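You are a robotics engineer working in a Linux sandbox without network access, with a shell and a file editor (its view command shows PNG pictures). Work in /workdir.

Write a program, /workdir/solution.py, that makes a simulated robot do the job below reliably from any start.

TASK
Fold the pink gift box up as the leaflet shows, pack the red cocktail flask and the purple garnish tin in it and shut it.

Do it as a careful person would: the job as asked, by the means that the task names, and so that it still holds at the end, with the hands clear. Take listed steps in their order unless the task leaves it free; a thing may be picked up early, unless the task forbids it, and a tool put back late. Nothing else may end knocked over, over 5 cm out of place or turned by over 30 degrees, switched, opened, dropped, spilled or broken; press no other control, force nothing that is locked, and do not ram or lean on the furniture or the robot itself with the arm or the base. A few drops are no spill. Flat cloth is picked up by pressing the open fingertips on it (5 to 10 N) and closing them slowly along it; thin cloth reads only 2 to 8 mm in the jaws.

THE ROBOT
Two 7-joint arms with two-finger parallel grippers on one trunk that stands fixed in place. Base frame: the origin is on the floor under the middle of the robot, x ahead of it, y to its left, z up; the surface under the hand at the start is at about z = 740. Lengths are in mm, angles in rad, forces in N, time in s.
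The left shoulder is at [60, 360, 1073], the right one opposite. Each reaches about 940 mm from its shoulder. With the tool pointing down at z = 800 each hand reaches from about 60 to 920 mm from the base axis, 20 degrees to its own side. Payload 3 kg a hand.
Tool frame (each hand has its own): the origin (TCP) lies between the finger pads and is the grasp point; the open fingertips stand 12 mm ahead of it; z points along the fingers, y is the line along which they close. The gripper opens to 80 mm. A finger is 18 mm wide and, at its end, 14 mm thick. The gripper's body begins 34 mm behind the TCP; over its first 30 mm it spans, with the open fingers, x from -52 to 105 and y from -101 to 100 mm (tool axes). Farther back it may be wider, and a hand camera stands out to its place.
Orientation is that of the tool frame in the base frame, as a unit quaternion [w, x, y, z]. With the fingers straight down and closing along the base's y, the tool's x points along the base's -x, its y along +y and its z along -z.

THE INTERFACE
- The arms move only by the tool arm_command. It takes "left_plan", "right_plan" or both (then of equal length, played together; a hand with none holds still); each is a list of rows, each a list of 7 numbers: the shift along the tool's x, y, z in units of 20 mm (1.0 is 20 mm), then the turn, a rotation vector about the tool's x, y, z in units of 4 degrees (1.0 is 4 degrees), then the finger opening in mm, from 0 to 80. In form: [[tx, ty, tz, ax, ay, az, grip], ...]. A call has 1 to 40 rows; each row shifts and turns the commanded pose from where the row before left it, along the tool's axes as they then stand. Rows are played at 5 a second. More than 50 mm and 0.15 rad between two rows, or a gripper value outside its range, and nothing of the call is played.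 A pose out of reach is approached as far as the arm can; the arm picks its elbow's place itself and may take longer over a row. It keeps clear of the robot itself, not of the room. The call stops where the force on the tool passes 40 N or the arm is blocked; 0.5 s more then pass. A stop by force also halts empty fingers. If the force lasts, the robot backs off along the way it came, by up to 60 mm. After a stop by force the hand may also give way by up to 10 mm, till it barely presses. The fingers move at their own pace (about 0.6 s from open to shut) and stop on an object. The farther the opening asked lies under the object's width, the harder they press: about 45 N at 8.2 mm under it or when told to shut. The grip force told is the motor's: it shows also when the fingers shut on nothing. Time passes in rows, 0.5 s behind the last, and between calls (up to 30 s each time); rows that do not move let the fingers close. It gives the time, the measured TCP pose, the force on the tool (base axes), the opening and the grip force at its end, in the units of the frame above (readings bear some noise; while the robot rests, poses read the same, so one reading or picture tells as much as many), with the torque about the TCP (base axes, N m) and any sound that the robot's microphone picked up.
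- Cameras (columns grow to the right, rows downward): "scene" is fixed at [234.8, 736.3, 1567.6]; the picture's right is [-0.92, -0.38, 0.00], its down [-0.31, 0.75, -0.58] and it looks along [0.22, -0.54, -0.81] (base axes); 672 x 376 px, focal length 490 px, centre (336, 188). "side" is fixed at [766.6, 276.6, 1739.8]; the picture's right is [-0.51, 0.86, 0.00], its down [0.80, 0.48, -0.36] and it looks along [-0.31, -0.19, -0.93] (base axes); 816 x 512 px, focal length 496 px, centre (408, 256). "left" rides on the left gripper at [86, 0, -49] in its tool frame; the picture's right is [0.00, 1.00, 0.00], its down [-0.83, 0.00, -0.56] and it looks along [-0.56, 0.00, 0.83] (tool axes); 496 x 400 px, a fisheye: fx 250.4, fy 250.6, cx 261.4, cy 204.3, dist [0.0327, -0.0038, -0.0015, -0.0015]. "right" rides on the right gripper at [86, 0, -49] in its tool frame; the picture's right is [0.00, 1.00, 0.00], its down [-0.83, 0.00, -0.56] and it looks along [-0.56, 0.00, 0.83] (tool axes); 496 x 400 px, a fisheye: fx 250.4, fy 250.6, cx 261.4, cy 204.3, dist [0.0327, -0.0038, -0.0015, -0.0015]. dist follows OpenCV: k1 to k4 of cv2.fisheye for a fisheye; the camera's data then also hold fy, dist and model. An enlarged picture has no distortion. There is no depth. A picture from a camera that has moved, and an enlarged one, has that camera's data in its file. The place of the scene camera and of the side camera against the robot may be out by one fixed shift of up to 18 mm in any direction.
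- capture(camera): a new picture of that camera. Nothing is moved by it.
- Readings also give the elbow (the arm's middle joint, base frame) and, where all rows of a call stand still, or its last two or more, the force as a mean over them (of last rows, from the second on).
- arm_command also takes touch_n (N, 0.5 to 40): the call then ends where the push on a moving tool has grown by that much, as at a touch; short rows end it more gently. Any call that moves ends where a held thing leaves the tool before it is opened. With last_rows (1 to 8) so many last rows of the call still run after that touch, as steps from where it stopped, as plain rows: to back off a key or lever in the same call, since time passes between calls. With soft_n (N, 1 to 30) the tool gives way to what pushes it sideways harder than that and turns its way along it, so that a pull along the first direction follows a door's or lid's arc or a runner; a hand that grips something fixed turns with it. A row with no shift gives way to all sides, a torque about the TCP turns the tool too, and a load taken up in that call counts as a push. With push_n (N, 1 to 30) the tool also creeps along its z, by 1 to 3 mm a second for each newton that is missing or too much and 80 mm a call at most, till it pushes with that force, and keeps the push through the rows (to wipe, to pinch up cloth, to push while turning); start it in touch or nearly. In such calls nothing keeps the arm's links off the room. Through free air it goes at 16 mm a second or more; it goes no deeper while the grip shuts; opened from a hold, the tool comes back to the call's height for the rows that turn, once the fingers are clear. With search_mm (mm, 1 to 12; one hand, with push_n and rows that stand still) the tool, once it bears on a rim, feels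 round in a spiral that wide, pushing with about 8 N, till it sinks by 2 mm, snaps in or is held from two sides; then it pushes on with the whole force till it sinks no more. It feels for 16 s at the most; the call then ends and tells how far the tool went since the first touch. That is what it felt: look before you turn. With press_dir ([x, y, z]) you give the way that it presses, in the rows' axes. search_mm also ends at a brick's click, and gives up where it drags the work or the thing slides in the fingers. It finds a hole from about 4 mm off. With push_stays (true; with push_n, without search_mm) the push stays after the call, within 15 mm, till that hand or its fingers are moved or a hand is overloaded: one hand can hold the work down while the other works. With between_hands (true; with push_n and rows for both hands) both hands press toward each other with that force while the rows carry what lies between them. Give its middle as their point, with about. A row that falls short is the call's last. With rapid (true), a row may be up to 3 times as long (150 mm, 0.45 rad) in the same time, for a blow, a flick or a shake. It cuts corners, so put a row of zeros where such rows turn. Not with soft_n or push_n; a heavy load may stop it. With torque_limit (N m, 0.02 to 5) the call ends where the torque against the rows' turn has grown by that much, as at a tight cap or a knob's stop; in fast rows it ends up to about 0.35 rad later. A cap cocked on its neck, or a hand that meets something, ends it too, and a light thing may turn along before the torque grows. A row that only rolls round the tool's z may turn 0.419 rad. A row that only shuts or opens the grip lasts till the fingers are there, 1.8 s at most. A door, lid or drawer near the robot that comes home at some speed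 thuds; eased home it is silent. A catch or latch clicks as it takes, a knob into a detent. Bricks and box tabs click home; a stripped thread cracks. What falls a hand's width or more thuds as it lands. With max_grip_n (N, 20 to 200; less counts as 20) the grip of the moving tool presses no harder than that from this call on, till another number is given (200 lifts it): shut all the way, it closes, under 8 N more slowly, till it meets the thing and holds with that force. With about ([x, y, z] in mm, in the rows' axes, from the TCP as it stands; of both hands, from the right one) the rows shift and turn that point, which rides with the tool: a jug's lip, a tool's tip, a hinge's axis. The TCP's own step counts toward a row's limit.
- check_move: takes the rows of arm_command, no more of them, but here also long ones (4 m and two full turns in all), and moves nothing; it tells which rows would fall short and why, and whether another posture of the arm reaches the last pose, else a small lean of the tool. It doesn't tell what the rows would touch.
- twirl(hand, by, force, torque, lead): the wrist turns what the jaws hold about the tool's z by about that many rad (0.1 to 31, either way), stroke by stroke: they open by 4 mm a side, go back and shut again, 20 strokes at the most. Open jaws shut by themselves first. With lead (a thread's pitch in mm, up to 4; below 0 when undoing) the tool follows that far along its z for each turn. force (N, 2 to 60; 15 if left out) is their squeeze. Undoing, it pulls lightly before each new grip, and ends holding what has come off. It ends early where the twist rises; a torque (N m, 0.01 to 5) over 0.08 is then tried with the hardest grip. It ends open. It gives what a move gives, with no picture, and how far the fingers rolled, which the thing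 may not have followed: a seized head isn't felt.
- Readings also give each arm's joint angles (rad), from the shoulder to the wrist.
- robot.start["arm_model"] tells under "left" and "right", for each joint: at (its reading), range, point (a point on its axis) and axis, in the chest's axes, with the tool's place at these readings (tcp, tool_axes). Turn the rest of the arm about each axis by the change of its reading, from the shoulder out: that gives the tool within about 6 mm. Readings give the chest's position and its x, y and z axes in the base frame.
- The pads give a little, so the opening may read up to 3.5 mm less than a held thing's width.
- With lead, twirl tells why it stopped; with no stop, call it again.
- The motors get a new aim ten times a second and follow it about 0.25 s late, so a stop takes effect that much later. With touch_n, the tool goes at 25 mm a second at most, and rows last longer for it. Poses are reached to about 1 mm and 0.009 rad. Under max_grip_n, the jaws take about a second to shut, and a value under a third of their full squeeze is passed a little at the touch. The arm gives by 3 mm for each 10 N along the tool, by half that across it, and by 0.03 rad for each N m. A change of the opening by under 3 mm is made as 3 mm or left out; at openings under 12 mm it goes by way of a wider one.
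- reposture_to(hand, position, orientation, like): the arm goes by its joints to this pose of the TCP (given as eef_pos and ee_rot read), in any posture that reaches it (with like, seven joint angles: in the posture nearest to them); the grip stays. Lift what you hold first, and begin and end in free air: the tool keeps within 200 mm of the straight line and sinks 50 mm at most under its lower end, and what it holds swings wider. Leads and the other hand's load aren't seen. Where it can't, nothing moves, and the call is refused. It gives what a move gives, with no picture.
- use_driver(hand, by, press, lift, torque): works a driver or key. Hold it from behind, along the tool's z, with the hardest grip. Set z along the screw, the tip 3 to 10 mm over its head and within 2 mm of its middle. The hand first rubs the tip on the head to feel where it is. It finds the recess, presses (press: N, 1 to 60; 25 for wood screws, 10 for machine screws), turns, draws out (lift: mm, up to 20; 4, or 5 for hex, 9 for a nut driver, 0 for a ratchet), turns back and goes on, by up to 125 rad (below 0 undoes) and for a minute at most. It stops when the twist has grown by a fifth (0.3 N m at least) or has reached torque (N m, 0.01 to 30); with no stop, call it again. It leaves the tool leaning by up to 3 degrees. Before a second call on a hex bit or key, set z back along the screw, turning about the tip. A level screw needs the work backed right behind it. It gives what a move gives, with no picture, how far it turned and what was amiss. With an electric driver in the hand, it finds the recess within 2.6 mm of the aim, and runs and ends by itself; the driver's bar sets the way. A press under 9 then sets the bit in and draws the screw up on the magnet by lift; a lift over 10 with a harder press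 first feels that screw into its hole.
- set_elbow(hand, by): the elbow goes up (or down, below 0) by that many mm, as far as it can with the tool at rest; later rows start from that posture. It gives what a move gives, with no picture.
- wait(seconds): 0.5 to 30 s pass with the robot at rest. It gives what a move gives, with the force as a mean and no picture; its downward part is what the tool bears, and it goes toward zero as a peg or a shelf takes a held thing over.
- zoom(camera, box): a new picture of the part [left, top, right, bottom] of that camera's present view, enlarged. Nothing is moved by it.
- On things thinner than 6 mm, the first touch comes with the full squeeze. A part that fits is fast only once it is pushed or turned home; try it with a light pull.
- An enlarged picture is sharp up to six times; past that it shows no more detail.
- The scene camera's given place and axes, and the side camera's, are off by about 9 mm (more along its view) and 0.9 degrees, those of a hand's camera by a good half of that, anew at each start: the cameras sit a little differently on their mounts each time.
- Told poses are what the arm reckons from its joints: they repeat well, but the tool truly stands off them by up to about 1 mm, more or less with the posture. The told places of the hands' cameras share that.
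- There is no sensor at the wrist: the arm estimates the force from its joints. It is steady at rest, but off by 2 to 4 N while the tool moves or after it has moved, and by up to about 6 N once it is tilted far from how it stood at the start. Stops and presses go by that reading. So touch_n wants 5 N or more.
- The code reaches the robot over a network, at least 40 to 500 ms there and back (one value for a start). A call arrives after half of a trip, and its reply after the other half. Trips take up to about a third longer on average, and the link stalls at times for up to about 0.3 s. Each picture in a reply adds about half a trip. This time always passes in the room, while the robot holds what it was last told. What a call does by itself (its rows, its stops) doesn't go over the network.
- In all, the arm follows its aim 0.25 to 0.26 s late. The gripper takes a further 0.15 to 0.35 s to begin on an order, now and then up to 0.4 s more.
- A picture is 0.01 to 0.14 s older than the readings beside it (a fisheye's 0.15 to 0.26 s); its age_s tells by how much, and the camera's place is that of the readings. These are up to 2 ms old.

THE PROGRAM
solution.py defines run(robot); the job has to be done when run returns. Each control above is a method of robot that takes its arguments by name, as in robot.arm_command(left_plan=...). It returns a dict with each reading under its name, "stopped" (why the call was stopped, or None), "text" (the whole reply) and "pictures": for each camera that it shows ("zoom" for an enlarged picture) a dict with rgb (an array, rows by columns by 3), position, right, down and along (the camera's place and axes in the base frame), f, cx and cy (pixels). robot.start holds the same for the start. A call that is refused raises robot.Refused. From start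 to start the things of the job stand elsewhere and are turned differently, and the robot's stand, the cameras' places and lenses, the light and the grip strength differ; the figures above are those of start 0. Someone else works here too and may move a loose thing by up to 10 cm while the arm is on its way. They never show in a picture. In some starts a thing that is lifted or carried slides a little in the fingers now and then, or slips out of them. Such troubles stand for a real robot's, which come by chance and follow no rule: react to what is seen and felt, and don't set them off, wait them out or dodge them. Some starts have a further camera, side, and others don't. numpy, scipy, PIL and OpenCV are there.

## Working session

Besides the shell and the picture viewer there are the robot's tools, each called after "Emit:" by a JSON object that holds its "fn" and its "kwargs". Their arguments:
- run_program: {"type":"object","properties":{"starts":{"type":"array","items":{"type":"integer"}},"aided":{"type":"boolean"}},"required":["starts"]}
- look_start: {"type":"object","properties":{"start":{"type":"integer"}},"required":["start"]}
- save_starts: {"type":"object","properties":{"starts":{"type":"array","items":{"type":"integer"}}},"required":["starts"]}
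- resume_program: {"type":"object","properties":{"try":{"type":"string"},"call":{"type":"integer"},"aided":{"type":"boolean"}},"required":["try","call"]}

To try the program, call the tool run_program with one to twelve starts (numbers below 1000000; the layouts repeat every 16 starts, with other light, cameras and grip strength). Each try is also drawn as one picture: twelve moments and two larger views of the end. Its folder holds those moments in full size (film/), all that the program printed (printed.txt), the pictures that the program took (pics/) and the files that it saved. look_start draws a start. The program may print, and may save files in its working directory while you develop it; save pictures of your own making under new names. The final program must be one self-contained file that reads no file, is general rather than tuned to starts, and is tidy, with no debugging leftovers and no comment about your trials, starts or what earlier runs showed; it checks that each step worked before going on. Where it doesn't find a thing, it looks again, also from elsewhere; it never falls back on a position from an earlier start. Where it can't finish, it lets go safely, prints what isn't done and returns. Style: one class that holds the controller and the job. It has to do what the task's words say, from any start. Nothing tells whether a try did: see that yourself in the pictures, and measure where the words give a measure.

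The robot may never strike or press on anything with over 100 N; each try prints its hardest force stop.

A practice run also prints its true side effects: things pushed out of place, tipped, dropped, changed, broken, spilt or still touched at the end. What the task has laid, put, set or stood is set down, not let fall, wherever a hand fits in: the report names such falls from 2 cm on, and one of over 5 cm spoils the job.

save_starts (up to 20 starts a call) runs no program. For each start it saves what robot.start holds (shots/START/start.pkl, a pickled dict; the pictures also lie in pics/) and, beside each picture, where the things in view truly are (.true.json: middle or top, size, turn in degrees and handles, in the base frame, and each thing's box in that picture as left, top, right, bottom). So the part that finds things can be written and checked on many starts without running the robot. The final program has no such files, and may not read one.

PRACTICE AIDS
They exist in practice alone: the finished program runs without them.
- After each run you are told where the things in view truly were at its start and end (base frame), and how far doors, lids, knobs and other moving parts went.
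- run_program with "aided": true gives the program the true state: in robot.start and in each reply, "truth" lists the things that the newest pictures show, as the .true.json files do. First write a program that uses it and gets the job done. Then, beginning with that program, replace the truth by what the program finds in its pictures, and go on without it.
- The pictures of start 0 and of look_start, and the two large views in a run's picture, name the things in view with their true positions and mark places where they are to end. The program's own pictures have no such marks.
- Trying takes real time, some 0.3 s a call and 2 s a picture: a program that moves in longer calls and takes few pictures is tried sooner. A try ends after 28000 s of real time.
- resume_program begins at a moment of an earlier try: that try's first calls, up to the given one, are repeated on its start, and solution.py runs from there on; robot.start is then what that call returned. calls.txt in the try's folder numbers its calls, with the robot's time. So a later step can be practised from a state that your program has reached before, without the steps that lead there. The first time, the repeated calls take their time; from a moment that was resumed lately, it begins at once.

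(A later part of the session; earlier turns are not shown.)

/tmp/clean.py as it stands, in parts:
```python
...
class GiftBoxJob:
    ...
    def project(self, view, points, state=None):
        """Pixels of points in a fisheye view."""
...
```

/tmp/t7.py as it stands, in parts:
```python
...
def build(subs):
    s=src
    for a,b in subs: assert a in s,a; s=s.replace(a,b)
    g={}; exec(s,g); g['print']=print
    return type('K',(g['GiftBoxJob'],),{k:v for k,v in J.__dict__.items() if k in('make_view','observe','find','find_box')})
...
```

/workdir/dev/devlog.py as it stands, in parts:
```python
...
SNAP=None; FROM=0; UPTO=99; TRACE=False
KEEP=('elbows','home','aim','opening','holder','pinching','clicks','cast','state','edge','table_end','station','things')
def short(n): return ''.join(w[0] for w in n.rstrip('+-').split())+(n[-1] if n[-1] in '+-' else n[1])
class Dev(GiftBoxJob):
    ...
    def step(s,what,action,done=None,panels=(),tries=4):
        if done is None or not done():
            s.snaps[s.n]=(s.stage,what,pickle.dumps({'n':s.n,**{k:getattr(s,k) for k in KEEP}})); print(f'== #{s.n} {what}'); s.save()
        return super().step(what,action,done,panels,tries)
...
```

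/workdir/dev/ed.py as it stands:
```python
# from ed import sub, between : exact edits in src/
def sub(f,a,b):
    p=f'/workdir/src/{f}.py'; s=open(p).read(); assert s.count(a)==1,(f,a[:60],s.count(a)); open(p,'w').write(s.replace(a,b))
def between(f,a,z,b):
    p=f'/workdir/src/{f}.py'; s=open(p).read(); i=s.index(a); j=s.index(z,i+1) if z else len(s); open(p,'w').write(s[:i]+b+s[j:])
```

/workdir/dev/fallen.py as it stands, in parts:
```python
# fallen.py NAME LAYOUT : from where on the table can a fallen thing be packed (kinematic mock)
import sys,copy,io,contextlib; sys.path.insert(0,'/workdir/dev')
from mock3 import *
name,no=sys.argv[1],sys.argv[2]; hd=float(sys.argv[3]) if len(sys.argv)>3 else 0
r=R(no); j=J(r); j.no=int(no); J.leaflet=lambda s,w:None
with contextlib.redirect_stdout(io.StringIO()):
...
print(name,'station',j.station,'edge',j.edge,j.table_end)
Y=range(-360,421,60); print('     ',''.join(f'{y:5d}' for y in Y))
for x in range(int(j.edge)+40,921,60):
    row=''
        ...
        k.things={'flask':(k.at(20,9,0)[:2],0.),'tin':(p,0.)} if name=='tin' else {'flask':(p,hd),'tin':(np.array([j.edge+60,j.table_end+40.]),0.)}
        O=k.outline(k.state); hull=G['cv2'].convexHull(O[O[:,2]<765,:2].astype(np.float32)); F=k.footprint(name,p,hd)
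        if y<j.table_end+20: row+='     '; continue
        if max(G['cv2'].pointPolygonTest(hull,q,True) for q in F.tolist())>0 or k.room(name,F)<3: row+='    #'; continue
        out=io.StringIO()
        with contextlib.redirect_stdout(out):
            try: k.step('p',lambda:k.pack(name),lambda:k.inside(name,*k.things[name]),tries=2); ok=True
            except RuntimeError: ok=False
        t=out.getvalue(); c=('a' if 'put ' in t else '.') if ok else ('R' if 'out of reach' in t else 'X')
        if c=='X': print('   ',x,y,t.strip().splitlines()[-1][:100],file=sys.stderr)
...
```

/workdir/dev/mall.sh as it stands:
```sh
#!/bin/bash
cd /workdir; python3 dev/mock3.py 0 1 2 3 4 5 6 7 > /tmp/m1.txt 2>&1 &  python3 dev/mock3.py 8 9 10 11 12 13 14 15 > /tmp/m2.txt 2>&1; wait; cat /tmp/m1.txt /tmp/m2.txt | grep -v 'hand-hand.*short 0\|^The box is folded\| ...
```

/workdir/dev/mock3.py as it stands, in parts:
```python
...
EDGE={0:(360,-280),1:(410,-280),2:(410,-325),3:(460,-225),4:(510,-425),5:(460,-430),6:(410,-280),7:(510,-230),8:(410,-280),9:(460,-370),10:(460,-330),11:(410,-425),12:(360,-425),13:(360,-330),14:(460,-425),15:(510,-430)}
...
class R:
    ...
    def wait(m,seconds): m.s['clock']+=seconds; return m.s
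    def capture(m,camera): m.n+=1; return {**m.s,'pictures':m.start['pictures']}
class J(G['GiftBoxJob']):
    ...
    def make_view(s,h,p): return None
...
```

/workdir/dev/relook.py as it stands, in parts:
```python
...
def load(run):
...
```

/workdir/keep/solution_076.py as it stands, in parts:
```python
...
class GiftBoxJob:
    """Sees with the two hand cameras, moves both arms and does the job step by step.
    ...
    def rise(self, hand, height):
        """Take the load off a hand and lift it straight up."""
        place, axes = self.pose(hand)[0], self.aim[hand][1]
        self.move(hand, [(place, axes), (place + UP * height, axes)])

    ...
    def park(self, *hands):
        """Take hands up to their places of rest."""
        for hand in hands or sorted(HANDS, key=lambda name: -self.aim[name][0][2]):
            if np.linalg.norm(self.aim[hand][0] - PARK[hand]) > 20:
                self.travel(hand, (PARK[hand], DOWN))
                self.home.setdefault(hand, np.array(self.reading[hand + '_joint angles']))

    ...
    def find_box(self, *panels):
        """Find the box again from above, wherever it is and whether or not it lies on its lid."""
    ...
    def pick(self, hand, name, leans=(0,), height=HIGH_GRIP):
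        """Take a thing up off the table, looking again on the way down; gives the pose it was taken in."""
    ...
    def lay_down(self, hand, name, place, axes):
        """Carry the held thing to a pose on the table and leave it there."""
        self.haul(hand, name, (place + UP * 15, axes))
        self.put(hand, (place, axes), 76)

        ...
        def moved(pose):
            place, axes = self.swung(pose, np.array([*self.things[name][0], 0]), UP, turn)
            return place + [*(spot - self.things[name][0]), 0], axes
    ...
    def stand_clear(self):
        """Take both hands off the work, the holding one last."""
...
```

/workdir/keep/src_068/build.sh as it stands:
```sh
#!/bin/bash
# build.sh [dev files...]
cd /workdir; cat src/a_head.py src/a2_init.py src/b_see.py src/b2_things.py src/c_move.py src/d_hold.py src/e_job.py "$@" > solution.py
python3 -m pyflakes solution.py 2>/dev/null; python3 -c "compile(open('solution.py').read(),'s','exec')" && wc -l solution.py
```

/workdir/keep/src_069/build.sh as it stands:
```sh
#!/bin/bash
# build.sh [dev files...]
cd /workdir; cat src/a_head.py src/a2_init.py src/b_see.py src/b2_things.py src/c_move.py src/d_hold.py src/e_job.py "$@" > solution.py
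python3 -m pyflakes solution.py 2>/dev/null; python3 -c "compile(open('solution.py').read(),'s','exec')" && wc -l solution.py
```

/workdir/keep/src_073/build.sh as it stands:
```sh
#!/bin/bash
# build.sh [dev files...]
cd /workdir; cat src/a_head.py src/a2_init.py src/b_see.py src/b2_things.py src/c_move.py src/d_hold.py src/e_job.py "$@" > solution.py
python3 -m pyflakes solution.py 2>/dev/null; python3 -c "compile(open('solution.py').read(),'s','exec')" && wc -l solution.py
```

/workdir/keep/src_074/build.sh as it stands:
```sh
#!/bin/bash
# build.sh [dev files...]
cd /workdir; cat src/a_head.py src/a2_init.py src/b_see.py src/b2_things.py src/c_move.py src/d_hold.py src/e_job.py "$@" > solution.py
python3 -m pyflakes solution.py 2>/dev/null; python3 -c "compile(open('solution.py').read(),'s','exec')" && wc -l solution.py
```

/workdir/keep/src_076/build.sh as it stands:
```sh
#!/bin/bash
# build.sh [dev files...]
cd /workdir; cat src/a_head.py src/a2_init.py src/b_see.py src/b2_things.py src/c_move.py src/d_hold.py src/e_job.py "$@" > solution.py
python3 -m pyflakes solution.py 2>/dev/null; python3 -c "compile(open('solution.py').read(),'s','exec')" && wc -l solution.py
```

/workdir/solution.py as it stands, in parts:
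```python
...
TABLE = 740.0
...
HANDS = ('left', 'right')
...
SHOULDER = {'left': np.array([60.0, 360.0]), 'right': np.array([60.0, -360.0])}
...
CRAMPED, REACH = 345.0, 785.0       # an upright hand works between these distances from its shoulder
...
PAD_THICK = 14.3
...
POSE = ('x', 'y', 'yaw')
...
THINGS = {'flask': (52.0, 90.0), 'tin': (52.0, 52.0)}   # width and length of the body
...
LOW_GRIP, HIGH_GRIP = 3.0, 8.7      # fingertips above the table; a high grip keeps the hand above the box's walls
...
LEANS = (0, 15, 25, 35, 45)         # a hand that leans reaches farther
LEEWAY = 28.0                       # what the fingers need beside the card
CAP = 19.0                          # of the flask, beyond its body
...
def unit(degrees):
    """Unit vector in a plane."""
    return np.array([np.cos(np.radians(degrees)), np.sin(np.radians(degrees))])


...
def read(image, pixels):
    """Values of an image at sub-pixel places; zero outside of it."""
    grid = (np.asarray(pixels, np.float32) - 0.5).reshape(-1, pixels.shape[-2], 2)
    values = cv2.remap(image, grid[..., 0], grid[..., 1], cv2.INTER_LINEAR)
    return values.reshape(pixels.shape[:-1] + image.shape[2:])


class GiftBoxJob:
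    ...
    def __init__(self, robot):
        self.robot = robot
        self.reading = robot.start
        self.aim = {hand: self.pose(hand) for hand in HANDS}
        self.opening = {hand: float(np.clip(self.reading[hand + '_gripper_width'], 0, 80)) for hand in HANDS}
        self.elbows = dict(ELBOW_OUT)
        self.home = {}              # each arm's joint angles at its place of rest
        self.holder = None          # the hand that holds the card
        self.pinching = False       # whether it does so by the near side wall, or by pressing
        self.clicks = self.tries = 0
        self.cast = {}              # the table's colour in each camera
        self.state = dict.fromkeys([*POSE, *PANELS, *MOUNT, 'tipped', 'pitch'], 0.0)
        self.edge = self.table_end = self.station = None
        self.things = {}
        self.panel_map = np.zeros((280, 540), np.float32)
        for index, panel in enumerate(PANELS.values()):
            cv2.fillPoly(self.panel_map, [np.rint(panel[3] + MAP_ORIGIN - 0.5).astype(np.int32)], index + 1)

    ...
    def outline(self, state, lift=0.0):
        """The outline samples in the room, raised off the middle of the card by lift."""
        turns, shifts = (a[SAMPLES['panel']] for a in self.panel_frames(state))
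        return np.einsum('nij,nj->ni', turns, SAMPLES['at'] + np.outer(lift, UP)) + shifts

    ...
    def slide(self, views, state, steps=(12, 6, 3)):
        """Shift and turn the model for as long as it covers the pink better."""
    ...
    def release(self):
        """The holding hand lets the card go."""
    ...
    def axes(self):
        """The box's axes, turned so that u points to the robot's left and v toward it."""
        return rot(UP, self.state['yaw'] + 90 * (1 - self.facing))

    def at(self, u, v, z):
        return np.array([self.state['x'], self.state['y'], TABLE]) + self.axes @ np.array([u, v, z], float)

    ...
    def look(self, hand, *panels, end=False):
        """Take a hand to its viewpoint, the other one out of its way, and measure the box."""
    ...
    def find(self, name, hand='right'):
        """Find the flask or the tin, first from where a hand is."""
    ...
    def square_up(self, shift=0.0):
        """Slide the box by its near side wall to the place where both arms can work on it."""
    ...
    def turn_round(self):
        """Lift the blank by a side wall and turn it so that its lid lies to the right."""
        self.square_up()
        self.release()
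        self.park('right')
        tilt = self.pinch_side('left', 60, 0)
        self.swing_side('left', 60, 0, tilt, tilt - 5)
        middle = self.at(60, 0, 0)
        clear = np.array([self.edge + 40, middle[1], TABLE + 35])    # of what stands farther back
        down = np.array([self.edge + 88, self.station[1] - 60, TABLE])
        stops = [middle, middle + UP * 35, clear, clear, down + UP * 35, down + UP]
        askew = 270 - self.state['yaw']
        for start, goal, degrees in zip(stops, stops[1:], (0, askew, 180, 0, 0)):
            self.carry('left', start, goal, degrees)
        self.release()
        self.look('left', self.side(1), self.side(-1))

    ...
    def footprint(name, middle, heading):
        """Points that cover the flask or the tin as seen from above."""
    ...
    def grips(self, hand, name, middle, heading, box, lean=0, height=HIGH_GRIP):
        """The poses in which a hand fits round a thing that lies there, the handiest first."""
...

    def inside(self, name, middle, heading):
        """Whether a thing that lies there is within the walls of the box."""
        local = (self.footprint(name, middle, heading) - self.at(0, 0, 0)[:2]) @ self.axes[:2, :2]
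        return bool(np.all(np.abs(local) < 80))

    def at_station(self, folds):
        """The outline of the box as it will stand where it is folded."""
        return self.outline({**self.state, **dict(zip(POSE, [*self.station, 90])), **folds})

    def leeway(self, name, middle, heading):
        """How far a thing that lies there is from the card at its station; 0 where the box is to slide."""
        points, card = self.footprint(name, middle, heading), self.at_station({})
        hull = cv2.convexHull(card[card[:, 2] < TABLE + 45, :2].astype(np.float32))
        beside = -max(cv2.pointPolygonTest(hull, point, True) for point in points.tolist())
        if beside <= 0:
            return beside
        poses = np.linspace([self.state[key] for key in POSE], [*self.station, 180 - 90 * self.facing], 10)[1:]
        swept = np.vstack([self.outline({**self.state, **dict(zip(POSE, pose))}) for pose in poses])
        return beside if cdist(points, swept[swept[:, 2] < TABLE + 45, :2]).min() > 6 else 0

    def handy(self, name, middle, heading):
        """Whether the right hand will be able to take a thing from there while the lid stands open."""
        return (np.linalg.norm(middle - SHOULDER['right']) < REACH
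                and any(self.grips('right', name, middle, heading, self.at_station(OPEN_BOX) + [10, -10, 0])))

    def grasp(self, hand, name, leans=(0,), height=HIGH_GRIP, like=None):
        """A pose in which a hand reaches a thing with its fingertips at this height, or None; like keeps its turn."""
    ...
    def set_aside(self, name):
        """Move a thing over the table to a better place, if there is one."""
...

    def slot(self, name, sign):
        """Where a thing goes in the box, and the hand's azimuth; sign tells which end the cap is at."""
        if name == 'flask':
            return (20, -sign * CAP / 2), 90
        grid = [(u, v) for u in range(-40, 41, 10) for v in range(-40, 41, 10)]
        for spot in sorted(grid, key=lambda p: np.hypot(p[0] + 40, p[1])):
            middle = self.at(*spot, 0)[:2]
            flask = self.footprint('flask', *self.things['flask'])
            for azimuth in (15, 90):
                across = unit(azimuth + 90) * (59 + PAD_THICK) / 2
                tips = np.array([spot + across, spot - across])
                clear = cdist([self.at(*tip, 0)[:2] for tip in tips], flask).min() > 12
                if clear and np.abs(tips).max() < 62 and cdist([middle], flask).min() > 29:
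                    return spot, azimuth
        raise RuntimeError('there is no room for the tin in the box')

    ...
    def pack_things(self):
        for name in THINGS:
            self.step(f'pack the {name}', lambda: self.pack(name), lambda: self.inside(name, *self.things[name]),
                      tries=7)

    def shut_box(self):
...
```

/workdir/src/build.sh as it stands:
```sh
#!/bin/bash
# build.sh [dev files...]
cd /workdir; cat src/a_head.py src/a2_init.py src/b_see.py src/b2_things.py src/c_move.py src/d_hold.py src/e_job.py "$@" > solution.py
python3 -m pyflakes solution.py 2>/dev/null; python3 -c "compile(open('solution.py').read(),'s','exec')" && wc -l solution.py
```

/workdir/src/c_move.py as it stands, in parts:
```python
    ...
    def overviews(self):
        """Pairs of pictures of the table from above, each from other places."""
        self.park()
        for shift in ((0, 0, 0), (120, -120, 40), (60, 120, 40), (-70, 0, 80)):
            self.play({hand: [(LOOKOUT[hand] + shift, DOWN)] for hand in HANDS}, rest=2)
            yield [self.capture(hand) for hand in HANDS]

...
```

```bash
cd /workdir && python3 - <<'E'
import sys; sys.path.insert(0,'/workdir/dev')
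from ed import *
between('e_job',"    def inside(","    def at_station(",'''    def in_box(self, name):
        """Points that cover a thing, along the box's axes."""
        return (self.footprint(name, *self.things[name]) - self.at(0, 0, 0)[:2]) @ self.axes[:2, :2]

    def inside(self, name):
        """Whether a thing lies within the walls of the box."""
        return bool(np.all(np.abs(self.in_box(name)) < 80))

''')
between('e_job',"    def leeway(","    def handy(",'''    def in_path(self, points, shift=0.0):
        """Whether the box would run into these points as it slides to its station, or by this much beyond it."""
        goal = [*(self.station + [0, shift]), 180 - 90 * self.facing]
        poses = np.linspace([self.state[key] for key in POSE], goal, 10)[1:]
        swept = np.vstack([self.outline({**self.state, **dict(zip(POSE, pose))}) for pose in poses])
        return cdist(points, swept[swept[:, 2] < TABLE + 45, :2]).min() <= 6

    def leeway(self, name, middle, heading):
        """How far a thing that lies there is from the card at its station; 0 where the box is to slide."""
        points, card = self.footprint(name, middle, heading), self.at_station({})
        hull = cv2.convexHull(card[card[:, 2] < TABLE + 45, :2].astype(np.float32))
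        beside = -max(cv2.pointPolygonTest(hull, point, True) for point in points.tolist())
        return 0 if beside > 0 and self.in_path(points) else beside

''')
between('e_job',"    def slot(","        self.square_up()\n        self.look('left')",'''    def make_way(self, name):
        """Slide the box along the table's edge until a hand can get at a thing that lies close to it."""
        def frees(shift):
            box = self.at_station({}) + [0, shift, 0]
            return any(CRAMPED < np.linalg.norm(middle - SHOULDER[hand]) < REACH + 3.5 * lean
                       and any(self.grips(hand, name, middle, heading, box, lean, LOW_GRIP))
                       for hand, lean in product(HANDS, LEANS))
        middle, heading = self.things[name]
        loose = np.vstack([self.footprint(other, *self.things[other]) for other in THINGS if other not in self.packed])
        shifts = [shift for shift in SHIFTS if frees(shift) and not self.in_path(loose, shift)] or SHIFTS
        self.square_up(shifts[max(0, self.tries - 1) % len(shifts)])

    def slot(self, name, sign):
        """Where a thing goes in the box, and the hand's azimuth; sign tells which end the cap is at."""
        if name == 'flask':
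            return (20, -sign * CAP / 2), 90
        flask, grid = self.packed['flask'], product(range(-40, 41, 10), repeat=2)
        for spot, azimuth in product(sorted(grid, key=lambda p: np.hypot(p[0] + 40, p[1])), (15, 90)):
            across = unit(azimuth + 90) * (59 + PAD_THICK) / 2
            tips = np.array([spot + across, spot - across])
            if np.abs(tips).max() < 62 and cdist(tips, flask).min() > 12 and cdist([spot], flask).min() > 29:
                return spot, azimuth
        raise RuntimeError('there is no room for the tin in the box')

    def pack(self, name):
        """Lay a thing in the open box."""
        self.release()
        if self.tries:
            self.find(name)
        if self.inside(name):
            return
        if not self.grasp('right', name):
            self.make_way(name)
            self.set_aside(name)
''')
sub('e_job',"""            self.step(f'pack the {name}', lambda: self.pack(name), lambda: self.inside(name, *self.things[name]),
                      tries=7)
""","""            self.step(f'pack the {name}', lambda: self.pack(name), lambda: self.inside(name), tries=7)
            self.packed[name] = self.in_box(name)
""")
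sub('a2_init',"        self.things = {}\n","        self.things = {}            # middle and heading of the flask and the tin\n        self.packed = {}            # where they lie in the box\n")
sub('a_head',"LEEWAY = 28.0 ","SHIFTS = (0, 110, -110, 190, -190)  # where the box may wait, beside its station, for a thing to be fetched\nLEEWAY = 28.0 ")
s=open('/workdir/dev/fallen.py').read()
s=s.replace("        O=k.outline","        if name=='tin': k.packed={'flask':k.in_box('flask')}\n        O=k.outline").replace("lambda:k.inside(name,*k.things[name]),tries=2","lambda:k.inside(name),tries=4")
s=s.replace("c=('a' if 'put ' in t else '.')","c=(f'{k.sh}' if 'put ' in t else '.')").replace("r=R(no);","sq=J.square_up\ndef _sq(s,*a):\n    if a: s.sh=a[0]\n    sq(s,*a)\nJ.square_up=_sq; r=R(no);")
s=s.replace("Y=range(-360,421,60)","Y=range(-120,421,60)").replace("range(int(j.edge)+40,921,60)","range(int(j.edge)+40,int(j.edge)+401,60)")
s=s.replace("        out=io.StringIO()\n","        out=io.StringIO(); pk=k.pack\n        def once():\n            if k.tries==0: raise RuntimeError('slip')\n            pk(name)\n").replace("lambda:k.pack(name)","once")
open('/workdir/dev/fallen.py','w').write(s)
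s=open('/workdir/dev/devlog.py').read().replace("'station','things')","'station','things','packed')"); open('/workdir/dev/devlog.py','w').write(s)
E
grep -n "inside(" src/*.py | cut -c1-120; src/build.sh; awk 'length>120' solution.py
(timeout 560 python3 dev/fallen.py tin 3 > /tmp/f1.txt 2>&1 & timeout 560 python3 dev/fallen.py tin 12 > /tmp/f2.txt 2>&1; wait); cat /tmp/f1.txt /tmp/f2.txt
```

```text
src/e_job.py:53:    def inside(self, name):
src/e_job.py:242:        if self.inside(name):
src/e_job.py:392:            self.step(f'pack the {name}', lambda: self.pack(name), lambda: self.inside(name), tries=7)
1787 solution.py
tin station [551.  180.3] edge 460 -225
       -120  -60    0   60  120  180  240  300  360  420
  500   110  110  190    #    #    #    # -110 -110    0
  560   110  110  190    #    #    #    # -110    0    0
  620   110  110  190    #    #    #    # -110    0    0
  680     .    0  110  110  190 -110 -110    0    0    0
  740     .    .    .    0    0    0    0    0    0    0
  800     .    .    0    0    0    0    0    0    0    0
  860     0    0    0    0    0    0    0    0    0    0
tin station [451.  150.3] edge 360 -425
       -120  -60    0   60  120  180  240  300  360  420
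  400   110  110  190    #    #    #    #    R -110  110
  460   110  110  190    #    #    #    #    R    R  110
  520   110  110  190    #    #    #    #    0    0    0
  580     .  110  110  190  190 -110 -110    0    0    0
  640     .    .    .    .    .    .    0    0    0    0
  700     .    .    .    .    0    0    0    0    0    0
  760     .    .    .    0    0    0    0    0    0    0
```

```bash
cd /workdir && (timeout 280 python3 dev/fallen.py flask 3 0 > /tmp/f1.txt 2>&1 & timeout 280 python3 dev/fallen.py flask 11 70 > /tmp/f2.txt 2>&1; wait); cat /tmp/f1.txt /tmp/f2.txt; dev/mall.sh | grep -v "haul" | cut -c1-130 | awk '/START|put|Stopped|: /'
```

```text
flask station [551.  180.3] edge 460 -225
       -120  -60    0   60  120  180  240  300  360  420
  500   190    R    R    #    #    #    #    R -110    0
  560   110    R    R    #    #    #    #    R -110    0
  620   110    R  190    #    #    #    # -110 -110    0
  680     .  110  190  190 -190 -190 -110 -110    0    0
  740     .    .    .    0    0    0    0    0    0    0
  800     .    .    0    0    0    0    0    0    0    0
  860     0    0  110    0    0    0    0    0    0    0
flask station [501.  165.3] edge 410 -425
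       -120  -60    0   60  120  180  240  300  360  420
  450     R    R    #    #    #    #    #    R    0    0
  510     R    R    #    #    #    #    # -110    0    0
  570   110  110  190    #    #    #    # -110    0    0
  630     0  110  110  190 -190 -110 -110    0    0    0
  690     .    .    .    .  110    0  110    0    0    0
  750     .    .    .    0    0    0    0    0    0    0
  810     .    0    0    0    0    0    0    0    0    0
   put right tin [ 580. -220.  755.] 0 False False
START 0 {'flask': 65, 'tin': -94} calls 539 time 933 [451.  150.3] reposture (79, 195)
   put right flask [740. -70. 755.] 231 False False
START 1 {'flask': -80, 'tin': 117} calls 517 time 903 [501.  165.3] reposture (60, 6)
   put right tin [ 470. -245.  755.] 0 False False
START 2 {'flask': 34, 'tin': -55} calls 519 time 908 [501.  165.3] reposture (62, 6)
   put right flask [ 760. -135.  755.] 167 False False
   put left tin [758. -44. 758.] 0 False False
START 3 {'flask': -95, 'tin': 161} calls 618 time 999 [551.  180.3] reposture (69, 6)
START 4 {'flask': 115, 'tin': 154} calls 478 time 861 [601.   160.99] reposture (46, 6)
START 5 {'flask': 129, 'tin': 155} calls 485 time 874 [551.  180.3] reposture (53, 6)
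   put right tin [ 680. -150.  755.] 0 False False
   put right flask [710. -40. 755.] 106 False False
START 6 {'flask': -29, 'tin': -40} calls 554 time 956 [501.  165.3] reposture (72, 6)
   put right tin [ 740. -180.  755.] 0 False False
   put right flask [ 800. -100.  755.] 60 False False
START 7 {'flask': 17, 'tin': -24} calls 526 time 911 [601.   160.99] reposture (44, 6)
   put right flask [ 720. -200.  755.] -48 False False
   put right tin [ 618. -220.  757.] 0 False False
START 8 {'flask': -34, 'tin': 227} calls 558 time 945 [501.  165.3] reposture (64, 6)
START 9 {'flask': 82, 'tin': 117} calls 489 time 876 [551.  180.3] reposture (57, 6)
START 10 {'flask': 54, 'tin': 200} calls 487 time 871 [551.  180.3] reposture (55, 6)
START 11 {'flask': 146, 'tin': 148} calls 494 time 882 [501.  165.3] reposture (62, 6)
START 12 {'flask': 237, 'tin': 59} calls 510 time 910 [451.  150.3] reposture (76, 203)
   put right flask [ 570. -250.  755.] 69 False False
START 13 {'flask': -13, 'tin': 163} calls 540 time 944 [451.  150.3] reposture (81, 198)
START 14 {'flask': 132, 'tin': 288} calls 488 time 876 [551.  180.3] reposture (56, 6)
   put right flask [ 800. -230.  755.] 238 False False
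START 15 {'flask': 140, 'tin': 46} calls 526 time 932 [601.   160.99] reposture (44, 6)
```

```bash
cd /workdir; head -1 /tmp/snap.py > /tmp/snap0.py; cat > /tmp/mk.sh <<'E'
cat /tmp/snap0.py > /tmp/snap.py; cat >> /tmp/snap.py <<F
def _pack(s,name):
    if not hasattr(s,'once'):
        s.once=1; s.stand_clear(); s.find_box(); s.find('tin'); s.square_up($1); s.park()
        src=s.pick('left','tin',LEANS,LOW_GRIP); s.lay_down('left','tin',*s.moved('tin',src,np.array([$2,$3]),0)); s.rise('left',30); s.find('tin','left'); s.park(); s.square_up()
        raise RuntimeError('staged')
    GiftBoxJob.pack(s,name)
Dev.pack=_pack
F
/workdir/src/build.sh dev/devlog.py /tmp/snap.py
E
bash /tmp/mk.sh -110 675 175
```

```text
1880 solution.py
```

Emit:
{"fn": "resume_program", "kwargs": {"try": "078_start131", "call": 623, "aided": true}}

```text
start 131: the program ran to its end; ended at 1373 s after 235 calls; force stops 0; side effects: none; picture: runs/080_start131/film.png
truly, at the start (base frame, mm): pink gift box middle [649.0, 300.0, 741.0], turned 17.0 degrees; red cocktail flask middle [631.0, -22.0, 749.0], turned 77.0 degrees; pink gift box inside top [649.0, 301.0, 743.0], turned 17.0 degrees; purple garnish tin middle [865.0, 46.0, 748.0], turned 150.0 degrees; pink gift box left back ear middle [519.0, 371.0, 741.0], turned to 0.0 degrees (shut 90.0, open 0.0); pink gift box left lid wing middle [497.0, 477.0, 741.0], turned to 0.0 degrees (shut 90.0, open 0.0); pink gift box back wall middle [617.0, 403.0, 741.0], turned to -0.0 degrees (shut 90.0, open 0.0); pink gift box lid middle [586.0, 501.0, 741.0], turned to 0.0 degrees (shut 90.0, open 0.0); pink gift box left side middle [551.0, 269.0, 741.0], turned to -0.0 degrees (shut 90.0, open 0.0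); pink gift box lid flap middle [557.0, 595.0, 741.0], turned to 0.0 degrees (shut 90.0, open 0.0); pink gift box right lid wing middle [673.0, 532.0, 741.0], turned to 0.0 degrees (shut 90.0, open 0.0); pink gift box right back ear middle [715.0, 433.0, 741.0], turned to 0.0 degrees (shut 90.0, open 0.0); pink gift box left front ear middle [583.0, 166.0, 741.0], turned to -0.0 degrees (shut 90.0, open 0.0); pink gift box right side middle [748.0, 330.0, 741.0], turned to -0.0 degrees (shut 90.0, open 0.0); pink gift box front wall middle [682.0, 196.0, 741.0], turned to -0.0 degrees (shut 90.0, open 0.0); pink gift box wall top middle [690.0, 168.0, 741.0], turned to -0.0 degrees (shut 90.0, open 0.0)
truly, at the end (base frame, mm): pink gift box middle [552.0, 197.0, 741.0], turned -179.0 degrees; red cocktail flask middle [551.0, 218.0, 752.0], turned 90.0 degrees; pink gift box inside top [552.0, 195.0, 743.0], turned -179.0 degrees; purple garnish tin middle [551.0, 158.0, 751.0], turned 150.0 degrees; pink gift box wall top middle [551.0, 275.0, 795.0], turned to 89.7 degrees (shut 90.0, open 0.0); pink gift box front wall middle [551.0, 278.0, 768.0], turned to 89.5 degrees (shut 90.0, open 0.0); pink gift box lid flap middle [552.0, 267.0, 774.0], turned to 87.7 degrees (shut 90.0, open 0.0); pink gift box inner wall middle [552.0, 271.0, 768.0], turned to 89.5 degrees (shut 90.0, open 0.0); pink gift box right back ear middle [506.0, 118.0, 768.0], turned to 89.5 degrees (shut 90.0, open 0.0); pink gift box right lid wing middle [480.0, 192.0, 775.0], turned to 89.8 degrees (shut 90.0, open 0.0); pink gift box back wall middle [553.0, 114.0, 768.0], turned to 87.6 degrees (shut 90.0, open 0.0); pink gift box lid middle [552.0, 189.0, 795.0], turned to 92.0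 degrees (shut 90.0, open 0.0); pink gift box right side middle [476.0, 196.0, 768.0], turned to 89.9 degrees (shut 90.0, open 0.0); pink gift box left back ear middle [601.0, 119.0, 768.0], turned to 89.4 degrees (shut 90.0, open 0.0); red oak chip tin middle [545.0, 820.0, 763.0], turned -90.0 degrees; pink gift box left lid wing middle [623.0, 194.0, 775.0], turned to 92.7 degrees (shut 90.0, open 0.0)
truly, parts that move: pink gift box left back ear turns from 90 (shut) to 0 (open) degrees: 0 at the start, 0 to 90 on the way, 89.4 at the end; pink gift box left lid wing turns from 90 (shut) to 0 (open) degrees: 0 at the start, 0 to 92.9 on the way, 92.7 at the end; pink gift box back wall turns from 90 (shut) to 0 (open) degrees: -0 at the start, -0 to 90.5 on the way, 87.6 at the end; pink gift box lid turns from 90 (shut) to 0 (open) degrees: 0 at the start, -1.3 to 92 on the way, 92 at the end; pink gift box left side turns from 90 (shut) to 0 (open) degrees: -0 at the start, -0 to 89.2 on the way, 89.2 at the end; pink gift box lid flap turns from 90 (shut) to 0 (open) degrees: 0 at the start, 0 to 112.9 on the way, 87.7 at the end; pink gift box right lid wing turns from 90 (shut) to 0 (open) degrees: 0 at the start, 0 to 89.8 on the way, 89.8 at the end; pink gift box right back ear turns from 90 (shut) to 0 (open) degrees: 0 at the start, 0 to 90 on the way, 89.5 at the end
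```

```bash
cd /workdir && grep -v "     check" runs/080_start131/log.txt | cut -c1-170; src/build.sh
```

```text
== #0 pack the tin
[1045] #7 find_box l n424 0.98 (543,183,90) e[-1.6  0.7  0.1] 
[1045] #8 tin None ([737.0, 68.0, 748.0], -30.0, 180)
[1051] #13 tin (array([736.6,  66.4]), 329) ([737.0, 68.0, 748.0], -30.0, 180)
[1056] #17 pinch_side l n52 0.90 (543,184,89) e[-1.5  1.5  0. ] 
[1070] #27 square_up l n75 1.00 (549,70,90) e[-1.9  1.5 -0.2] s+90/90
[1081] #34 tin (array([738.5,  68.5]), 315) ([737.0, 68.0, 748.0], -30.0, 180)
[1084] #37 tin (array([740.,  70.]), 315) ([737.0, 68.0, 748.0], -30.0, 180)
[1100] #49 tin (array([674., 174.]), 45) ([672.0, 173.0, 748.0], -30.0, 180)
[1112] #57 pinch_side l n37 0.82 (549,70,90) e[-2.   1.2  0.1] 
[1127] #68 square_up l n73 1.00 (550,181,90) e[-1.6  1.1 -0.3] s+91/90
pack the tin: staged
[1135] #74 find_box l n420 0.96 (550,180,90) e[-1.8  0.7 -0.1] s+91/90
[1135] #75 tin None ([672.0, 173.0, 748.0], -30.0, 180)
[1141] #80 tin None ([672.0, 173.0, 748.0], -30.0, 180)
[1144] #83 tin (array([675., 172.]), 270) ([672.0, 173.0, 748.0], -30.0, 180)
[1153] #90 pinch_side l n50 0.93 (549,181,90) e[-1.9  1.5 -0.1] 
[1168] #100 square_up l n74 1.00 (552,-9,90) e[-1.6  0.9 -0.1] s+90/90
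[1187] #119 tin (array([670., 172.]), 270) ([672.0, 173.0, 748.0], -30.0, 180)
[1191] #126 tin (array([668.8, 170.4]), 207) ([672.0, 173.0, 748.0], -30.0, 180)
[1207] #138 tin (array([750., -62.]), 270) ([753.0, -62.0, 749.0], -31.0, 180)
[1230] #151 pinch_side l n63 0.89 (552,-9,90) e[-1.6  1.4 -0.1] 
[1247] #162 square_up l n73 1.00 (551,183,90) e[ -2.  193.2  -0.2] s+90/90
[1247] #163 pack l n73 1.00 (551,183,90) e[ -2.2 193.2  -0.3] 
[1253] #167 tin (array([755., -60.]), 270) ([753.0, -62.0, 749.0], -31.0, 180)
[1255] #170 tin (array([758., -59.]), 90) ([753.0, -62.0, 749.0], -31.0, 180)
[1267] #176 deliver l n73 1.00 (551,183,90) e[-1.6  1.6  0.2] 
[1278] #183 tin (array([551., 142.]), 270) ([551.0, 145.0, 751.0], 240.0, 180)
== #183 shut the lid
[1289] #193 clamp r n250 0.95 (551,183,90) e[-1.6  1.9  0.3] s+90/90
[1294] #197 pinch_side l n92 0.98 (552,182,91) e[-0.8  0.9  0.9] 
[1300] #202 clamp r n207 0.96 (551,184,91) e[-1.7  1.7  0.3] 
[1300] #203 bring_lid_over r n206 0.95 (551,184,91) e[-1.6  1.7  0.3] ba34/34 li-1/-1 fl49/49
[1324] #212 tuck_flap l n78 0.96 (551,195,91) e[-1.3  2.1  0. ] li67/66
[1359] #226 shut_lid r n183 0.99 (551,198,91) e[-1.3  1.6  0. ] ba88/88 li92/92
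The box is folded, packed and shut.
END 1373.2 T(552,197,91) fr90 ri90 in90 ba88 li92 fl88 s+90 w+90 be+90 w-93 be-89
1787 solution.py
```

```bash
cd /workdir && cat > /tmp/clut.py <<'E'
import sys; sys.path.insert(0,'/workdir/dev')
from clean import *
from mock3 import EDGE
tiles=[]
for no in range(16):
    class R2: start=pickle.load(open(f'/workdir/shots/{no}/start.pkl','rb'))
    s=J(R2); p=R2.start['pictures']['left']; v=s.make_view('left',p)
    x,y=np.meshgrid(np.arange(330,830,2.),np.arange(350,950,2.),indexing='ij')
    px=s.project(v,np.stack([x,y,np.full_like(x,740)],-1)).astype(np.float32)
    im=cv2.remap(np.ascontiguousarray(p['rgb'][...,::-1]),px[...,0],px[...,1],cv2.INTER_LINEAR)
    sx=EDGE[no][0]+91; sy=min(.3*sx+15,np.sqrt(785**2-(sx+45)**2)-285,np.sqrt(785**2-(sx-50)**2)-390)
    P=lambda X,Y:(int((Y-350)/2),int((X-330)/2))
    cv2.rectangle(im,P(sx-77,sy+190-82),P(sx+77,sy+190+82),(0,255,0),1); cv2.rectangle(im,P(sx-120,sy+400-52),P(sx+80,sy+400+110),(0,255,255),1)
    cv2.putText(im,str(no),(4,14),0,.5,(255,255,255),1); tiles.append(im)
cv2.imwrite('/tmp/clut.png',np.vstack([np.hstack(tiles[i:i+4]) for i in range(0,16,4)]))
E
python3 /tmp/clut.py
```

```text
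(no output)
```

View /tmp/clut.png

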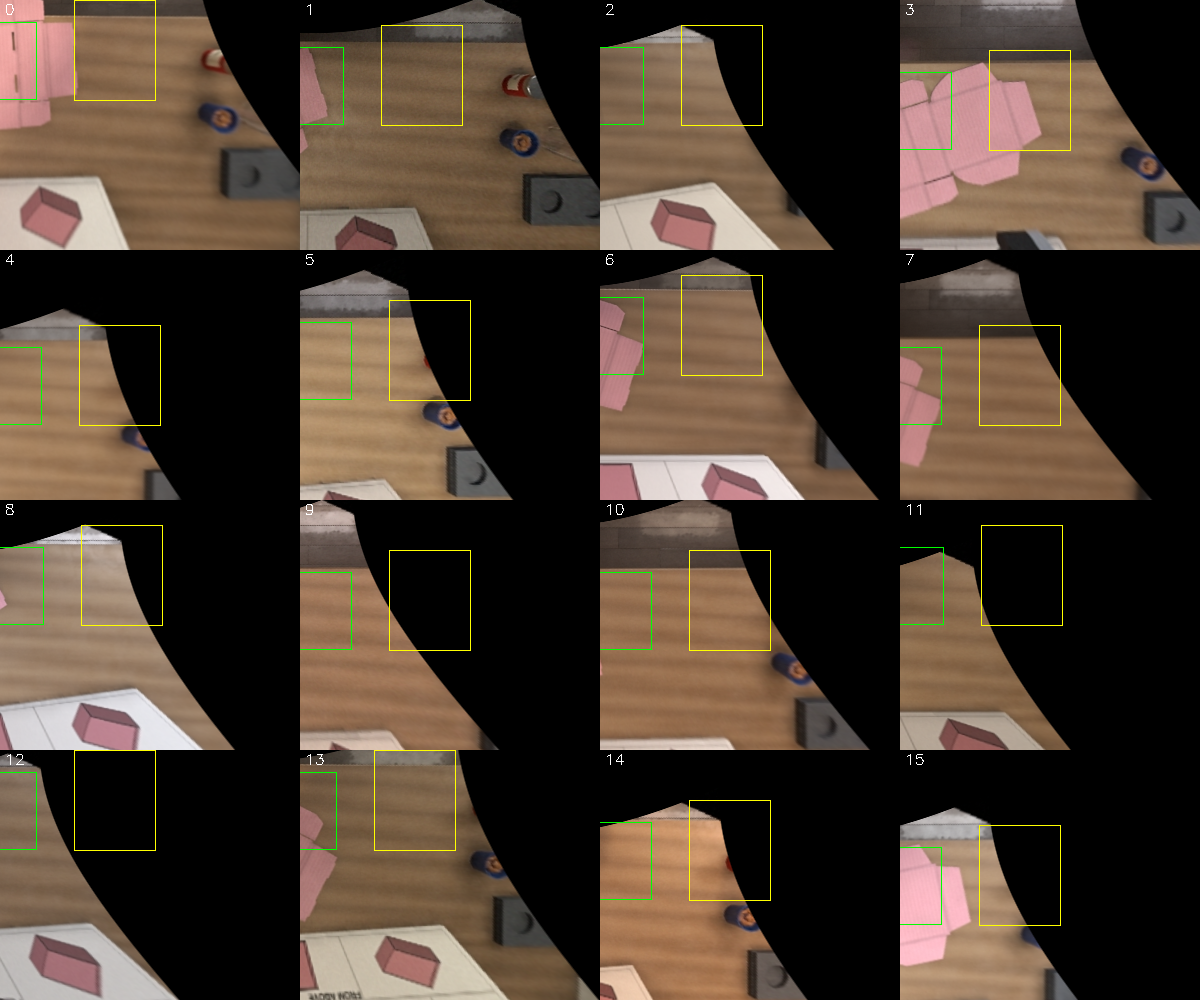

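```bash
cd /workdir && python3 - <<'E'
import sys; sys.path.insert(0,'/workdir/dev')
from ed import *
sub('c_move',"(60, 120, 40), (-70, 0, 80)):","(60, 120, 40), (-70, 0, 80), (220, -60, 50)):")
E
bash /tmp/mk.sh 190 590 15
```

```text
1880 solution.py
```

Emit:
{"fn": "resume_program", "kwargs": {"try": "078_start131", "call": 623, "aided": true}}

```text
start 131: the program ran to its end; ended at 1308 s after 228 calls; force stops 0; side effects: none; picture: runs/081_start131/film.png
truly, at the start (base frame, mm): pink gift box middle [649.0, 300.0, 741.0], turned 17.0 degrees; red cocktail flask middle [631.0, -22.0, 749.0], turned 77.0 degrees; pink gift box inside top [649.0, 301.0, 743.0], turned 17.0 degrees; purple garnish tin middle [865.0, 46.0, 748.0], turned 150.0 degrees; pink gift box left back ear middle [519.0, 371.0, 741.0], turned to 0.0 degrees (shut 90.0, open 0.0); pink gift box left lid wing middle [497.0, 477.0, 741.0], turned to 0.0 degrees (shut 90.0, open 0.0); pink gift box back wall middle [617.0, 403.0, 741.0], turned to -0.0 degrees (shut 90.0, open 0.0); pink gift box lid middle [586.0, 501.0, 741.0], turned to 0.0 degrees (shut 90.0, open 0.0); pink gift box left side middle [551.0, 269.0, 741.0], turned to -0.0 degrees (shut 90.0, open 0.0); pink gift box lid flap middle [557.0, 595.0, 741.0], turned to 0.0 degrees (shut 90.0, open 0.0); pink gift box right lid wing middle [673.0, 532.0, 741.0], turned to 0.0 degrees (shut 90.0, open 0.0); pink gift box right back ear middle [715.0, 433.0, 741.0], turned to 0.0 degrees (shut 90.0, open 0.0); pink gift box left front ear middle [583.0, 166.0, 741.0], turned to -0.0 degrees (shut 90.0, open 0.0); pink gift box right side middle [748.0, 330.0, 741.0], turned to -0.0 degrees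 (shut 90.0, open 0.0); pink gift box front wall middle [682.0, 196.0, 741.0], turned to -0.0 degrees (shut 90.0, open 0.0); pink gift box wall top middle [690.0, 168.0, 741.0], turned to -0.0 degrees (shut 90.0, open 0.0)
truly, at the end (base frame, mm): pink gift box middle [552.0, 180.0, 741.0], turned -180.0 degrees; red cocktail flask middle [549.0, 199.0, 752.0], turned 90.0 degrees; pink gift box inside top [552.0, 178.0, 743.0], turned -180.0 degrees; pink gift box lid flap middle [553.0, -111.0, 813.0], turned to 48.8 degrees (shut 90.0, open 0.0); pink gift box right lid wing middle [480.0, -26.0, 796.0], turned to 89.8 degrees (shut 90.0, open 0.0); pink gift box lid middle [553.0, -27.0, 775.0], turned to -2.8 degrees (shut 90.0, open 0.0); pink gift box left lid wing middle [624.0, -25.0, 796.0], turned to 92.9 degrees (shut 90.0, open 0.0); pink gift box wall top middle [552.0, 258.0, 795.0], turned to 89.8 degrees (shut 90.0, open 0.0); pink gift box front wall middle [552.0, 261.0, 768.0], turned to 89.5 degrees (shut 90.0, open 0.0); pink gift box inner wall middle [552.0, 254.0, 768.0], turned to 89.4 degrees (shut 90.0, open 0.0); pink gift box right back ear middle [505.0, 98.0, 768.0], turned to 83.7 degrees (shut 90.0, open 0.0); pink gift box back wall middle [552.0, 72.0, 749.0], turned to 16.7 degrees (shut 90.0, open 0.0); pink gift box left back ear middle [600.0, 98.0, 768.0], turned to 82.7 degrees (shut 90.0, open 0.0); pink gift box right side middle [475.0, 179.0, 768.0], turned to 89.7 degrees (shut 90.0, open 0.0); red oak chip tin middle [545.0, 820.0, 763.0], turned -90.0 degrees
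truly, parts that move: pink gift box left back ear turns from 90 (shut) to 0 (open) degrees: 0 at the start, 0 to 84.5 on the way, 82.7 at the end; pink gift box left lid wing turns from 90 (shut) to 0 (open) degrees: 0 at the start, 0 to 92.9 on the way, 92.9 at the end; pink gift box back wall turns from 90 (shut) to 0 (open) degrees: -0 at the start, -0 to 34.2 on the way, 16.7 at the end; pink gift box lid turns from 90 (shut) to 0 (open) degrees: 0 at the start, -4.1 to 0 on the way, -2.8 at the end; pink gift box left side turns from 90 (shut) to 0 (open) degrees: -0 at the start, -0 to 89.2 on the way, 89.2 at the end; pink gift box lid flap turns from 90 (shut) to 0 (open) degrees: 0 at the start, 0 to 51.9 on the way, 48.8 at the end; pink gift box right lid wing turns from 90 (shut) to 0 (open) degrees: 0 at the start, 0 to 89.8 on the way, 89.8 at the end; pink gift box right back ear turns from 90 (shut) to 0 (open) degrees: 0 at the start, 0 to 85.4 on the way, 83.7 at the end
```

```bash
cd /workdir && grep -v "     check" runs/081_start131/log.txt | cut -c1-170; src/build.sh
```

```text
== #0 pack the tin
[1045] #7 find_box l n416 0.97 (543,183,90) e[-1.9  0.7  0.2] 
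[1045] #8 tin None ([737.0, 68.0, 748.0], -30.0, 180)
[1051] #13 tin (array([737.,  66.]), 333) ([737.0, 68.0, 748.0], -30.0, 180)
[1056] #17 pinch_side l n46 0.94 (543,184,89) e[-1.7  1.4  0. ] 
[1071] #27 square_up l n72 1.00 (551,369,90) e[-1.8  0.9 -0.1] s+91/90
[1082] #33 tin (array([738.,  70.]), 360) ([737.0, 68.0, 748.0], -30.0, 180)
[1084] #36 tin (array([741.4,  69.6]), 32) ([737.0, 68.0, 748.0], -30.0, 180)
[1102] #48 tin (array([587.,  17.]), 360) ([586.0, 15.0, 748.0], -30.0, 180)
[1114] #56 pinch_side l n48 0.76 (553,393,89) e[ 2.4 -0.6 -0.4] ba34/8
[1129] #66 square_up l n73 1.00 (550,181,90) e[-1.7  1.4 -0.1] ba34/17 s+90/90
pack the tin: staged
[1137] #72 find_box l n449 0.99 (550,180,90) e[-1.9 -0.1 -0. ] s+91/90
[1137] #73 tin None ([586.0, 15.0, 748.0], -30.0, 180)
[1143] #78 tin None ([586.0, 15.0, 748.0], -30.0, 180)
[1146] #81 tin None ([586.0, 15.0, 748.0], -30.0, 180)
[1150] #84 tin None ([586.0, 15.0, 748.0], -30.0, 180)
[1152] #87 tin None ([586.0, 15.0, 748.0], -30.0, 180)
[1156] #90 tin None ([586.0, 15.0, 748.0], -30.0, 180)
pack the tin: the tin is not to be seen
[1166] #98 find_box l n451 1.00 (550,180,90) e[-2.1  0.2  0.1] s+91/90
[1166] #99 tin None ([586.0, 15.0, 748.0], -30.0, 180)
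[1172] #104 tin None ([586.0, 15.0, 748.0], -30.0, 180)
[1175] #107 tin None ([586.0, 15.0, 748.0], -30.0, 180)
[1178] #110 tin None ([586.0, 15.0, 748.0], -30.0, 180)
[1181] #113 tin None ([586.0, 15.0, 748.0], -30.0, 180)
[1184] #116 tin None ([586.0, 15.0, 748.0], -30.0, 180)
pack the tin: the tin is not to be seen
[1194] #124 find_box l n464 0.99 (550,180,90) e[-1.9  0.6  0.2] s+91/90
[1194] #125 tin None ([586.0, 15.0, 748.0], -30.0, 180)
[1200] #130 tin None ([586.0, 15.0, 748.0], -30.0, 180)
[1203] #133 tin None ([586.0, 15.0, 748.0], -30.0, 180)
[1206] #136 tin None ([586.0, 15.0, 748.0], -30.0, 180)
[1209] #139 tin None ([586.0, 15.0, 748.0], -30.0, 180)
[1212] #142 tin None ([586.0, 15.0, 748.0], -30.0, 180)
pack the tin: the tin is not to be seen
[1221] #149 find_box l n454 1.00 (550,180,90) e[-1.8  0.4  0.1] s+91/90
[1221] #150 tin None ([586.0, 15.0, 748.0], -30.0, 180)
[1227] #155 tin None ([586.0, 15.0, 748.0], -30.0, 180)
[1230] #158 tin None ([586.0, 15.0, 748.0], -30.0, 180)
[1233] #161 tin None ([586.0, 15.0, 748.0], -30.0, 180)
[1236] #164 tin None ([586.0, 15.0, 748.0], -30.0, 180)
[1239] #167 tin None ([586.0, 15.0, 748.0], -30.0, 180)
pack the tin: the tin is not to be seen
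[1250] #175 find_box l n456 0.99 (550,180,90) e[-1.8  0.5  0.1] s+91/90
[1250] #176 tin None ([586.0, 15.0, 748.0], -30.0, 180)
[1255] #181 tin None ([586.0, 15.0, 748.0], -30.0, 180)
[1258] #184 tin None ([586.0, 15.0, 748.0], -30.0, 180)
[1261] #187 tin None ([586.0, 15.0, 748.0], -30.0, 180)
[1264] #190 tin None ([586.0, 15.0, 748.0], -30.0, 180)
[1268] #193 tin None ([586.0, 15.0, 748.0], -30.0, 180)
pack the tin: the tin is not to be seen
[1276] #200 find_box l n459 0.99 (550,180,90) e[-1.9  0.4  0.1] s+90/90
[1276] #201 tin None ([586.0, 15.0, 748.0], -30.0, 180)
[1282] #206 tin None ([586.0, 15.0, 748.0], -30.0, 180)
[1285] #209 tin None ([586.0, 15.0, 748.0], -30.0, 180)
[1288] #212 tin None ([586.0, 15.0, 748.0], -30.0, 180)
[1291] #215 tin None ([586.0, 15.0, 748.0], -30.0, 180)
[1295] #218 tin None ([586.0, 15.0, 748.0], -30.0, 180)
pack the tin: the tin is not to be seen
[1305] #226 find_box l n454 0.99 (550,180,90) e[-1.7  0.3  0.1] s+91/90
Stopped: could not pack the tin. Not done: packing, shutting the box.
END 1308.1 T(552,180,90) fr90 ri90 in89 ba17 fl49 s+90 w+90 be+84 w-93 be-83
1787 solution.py
```

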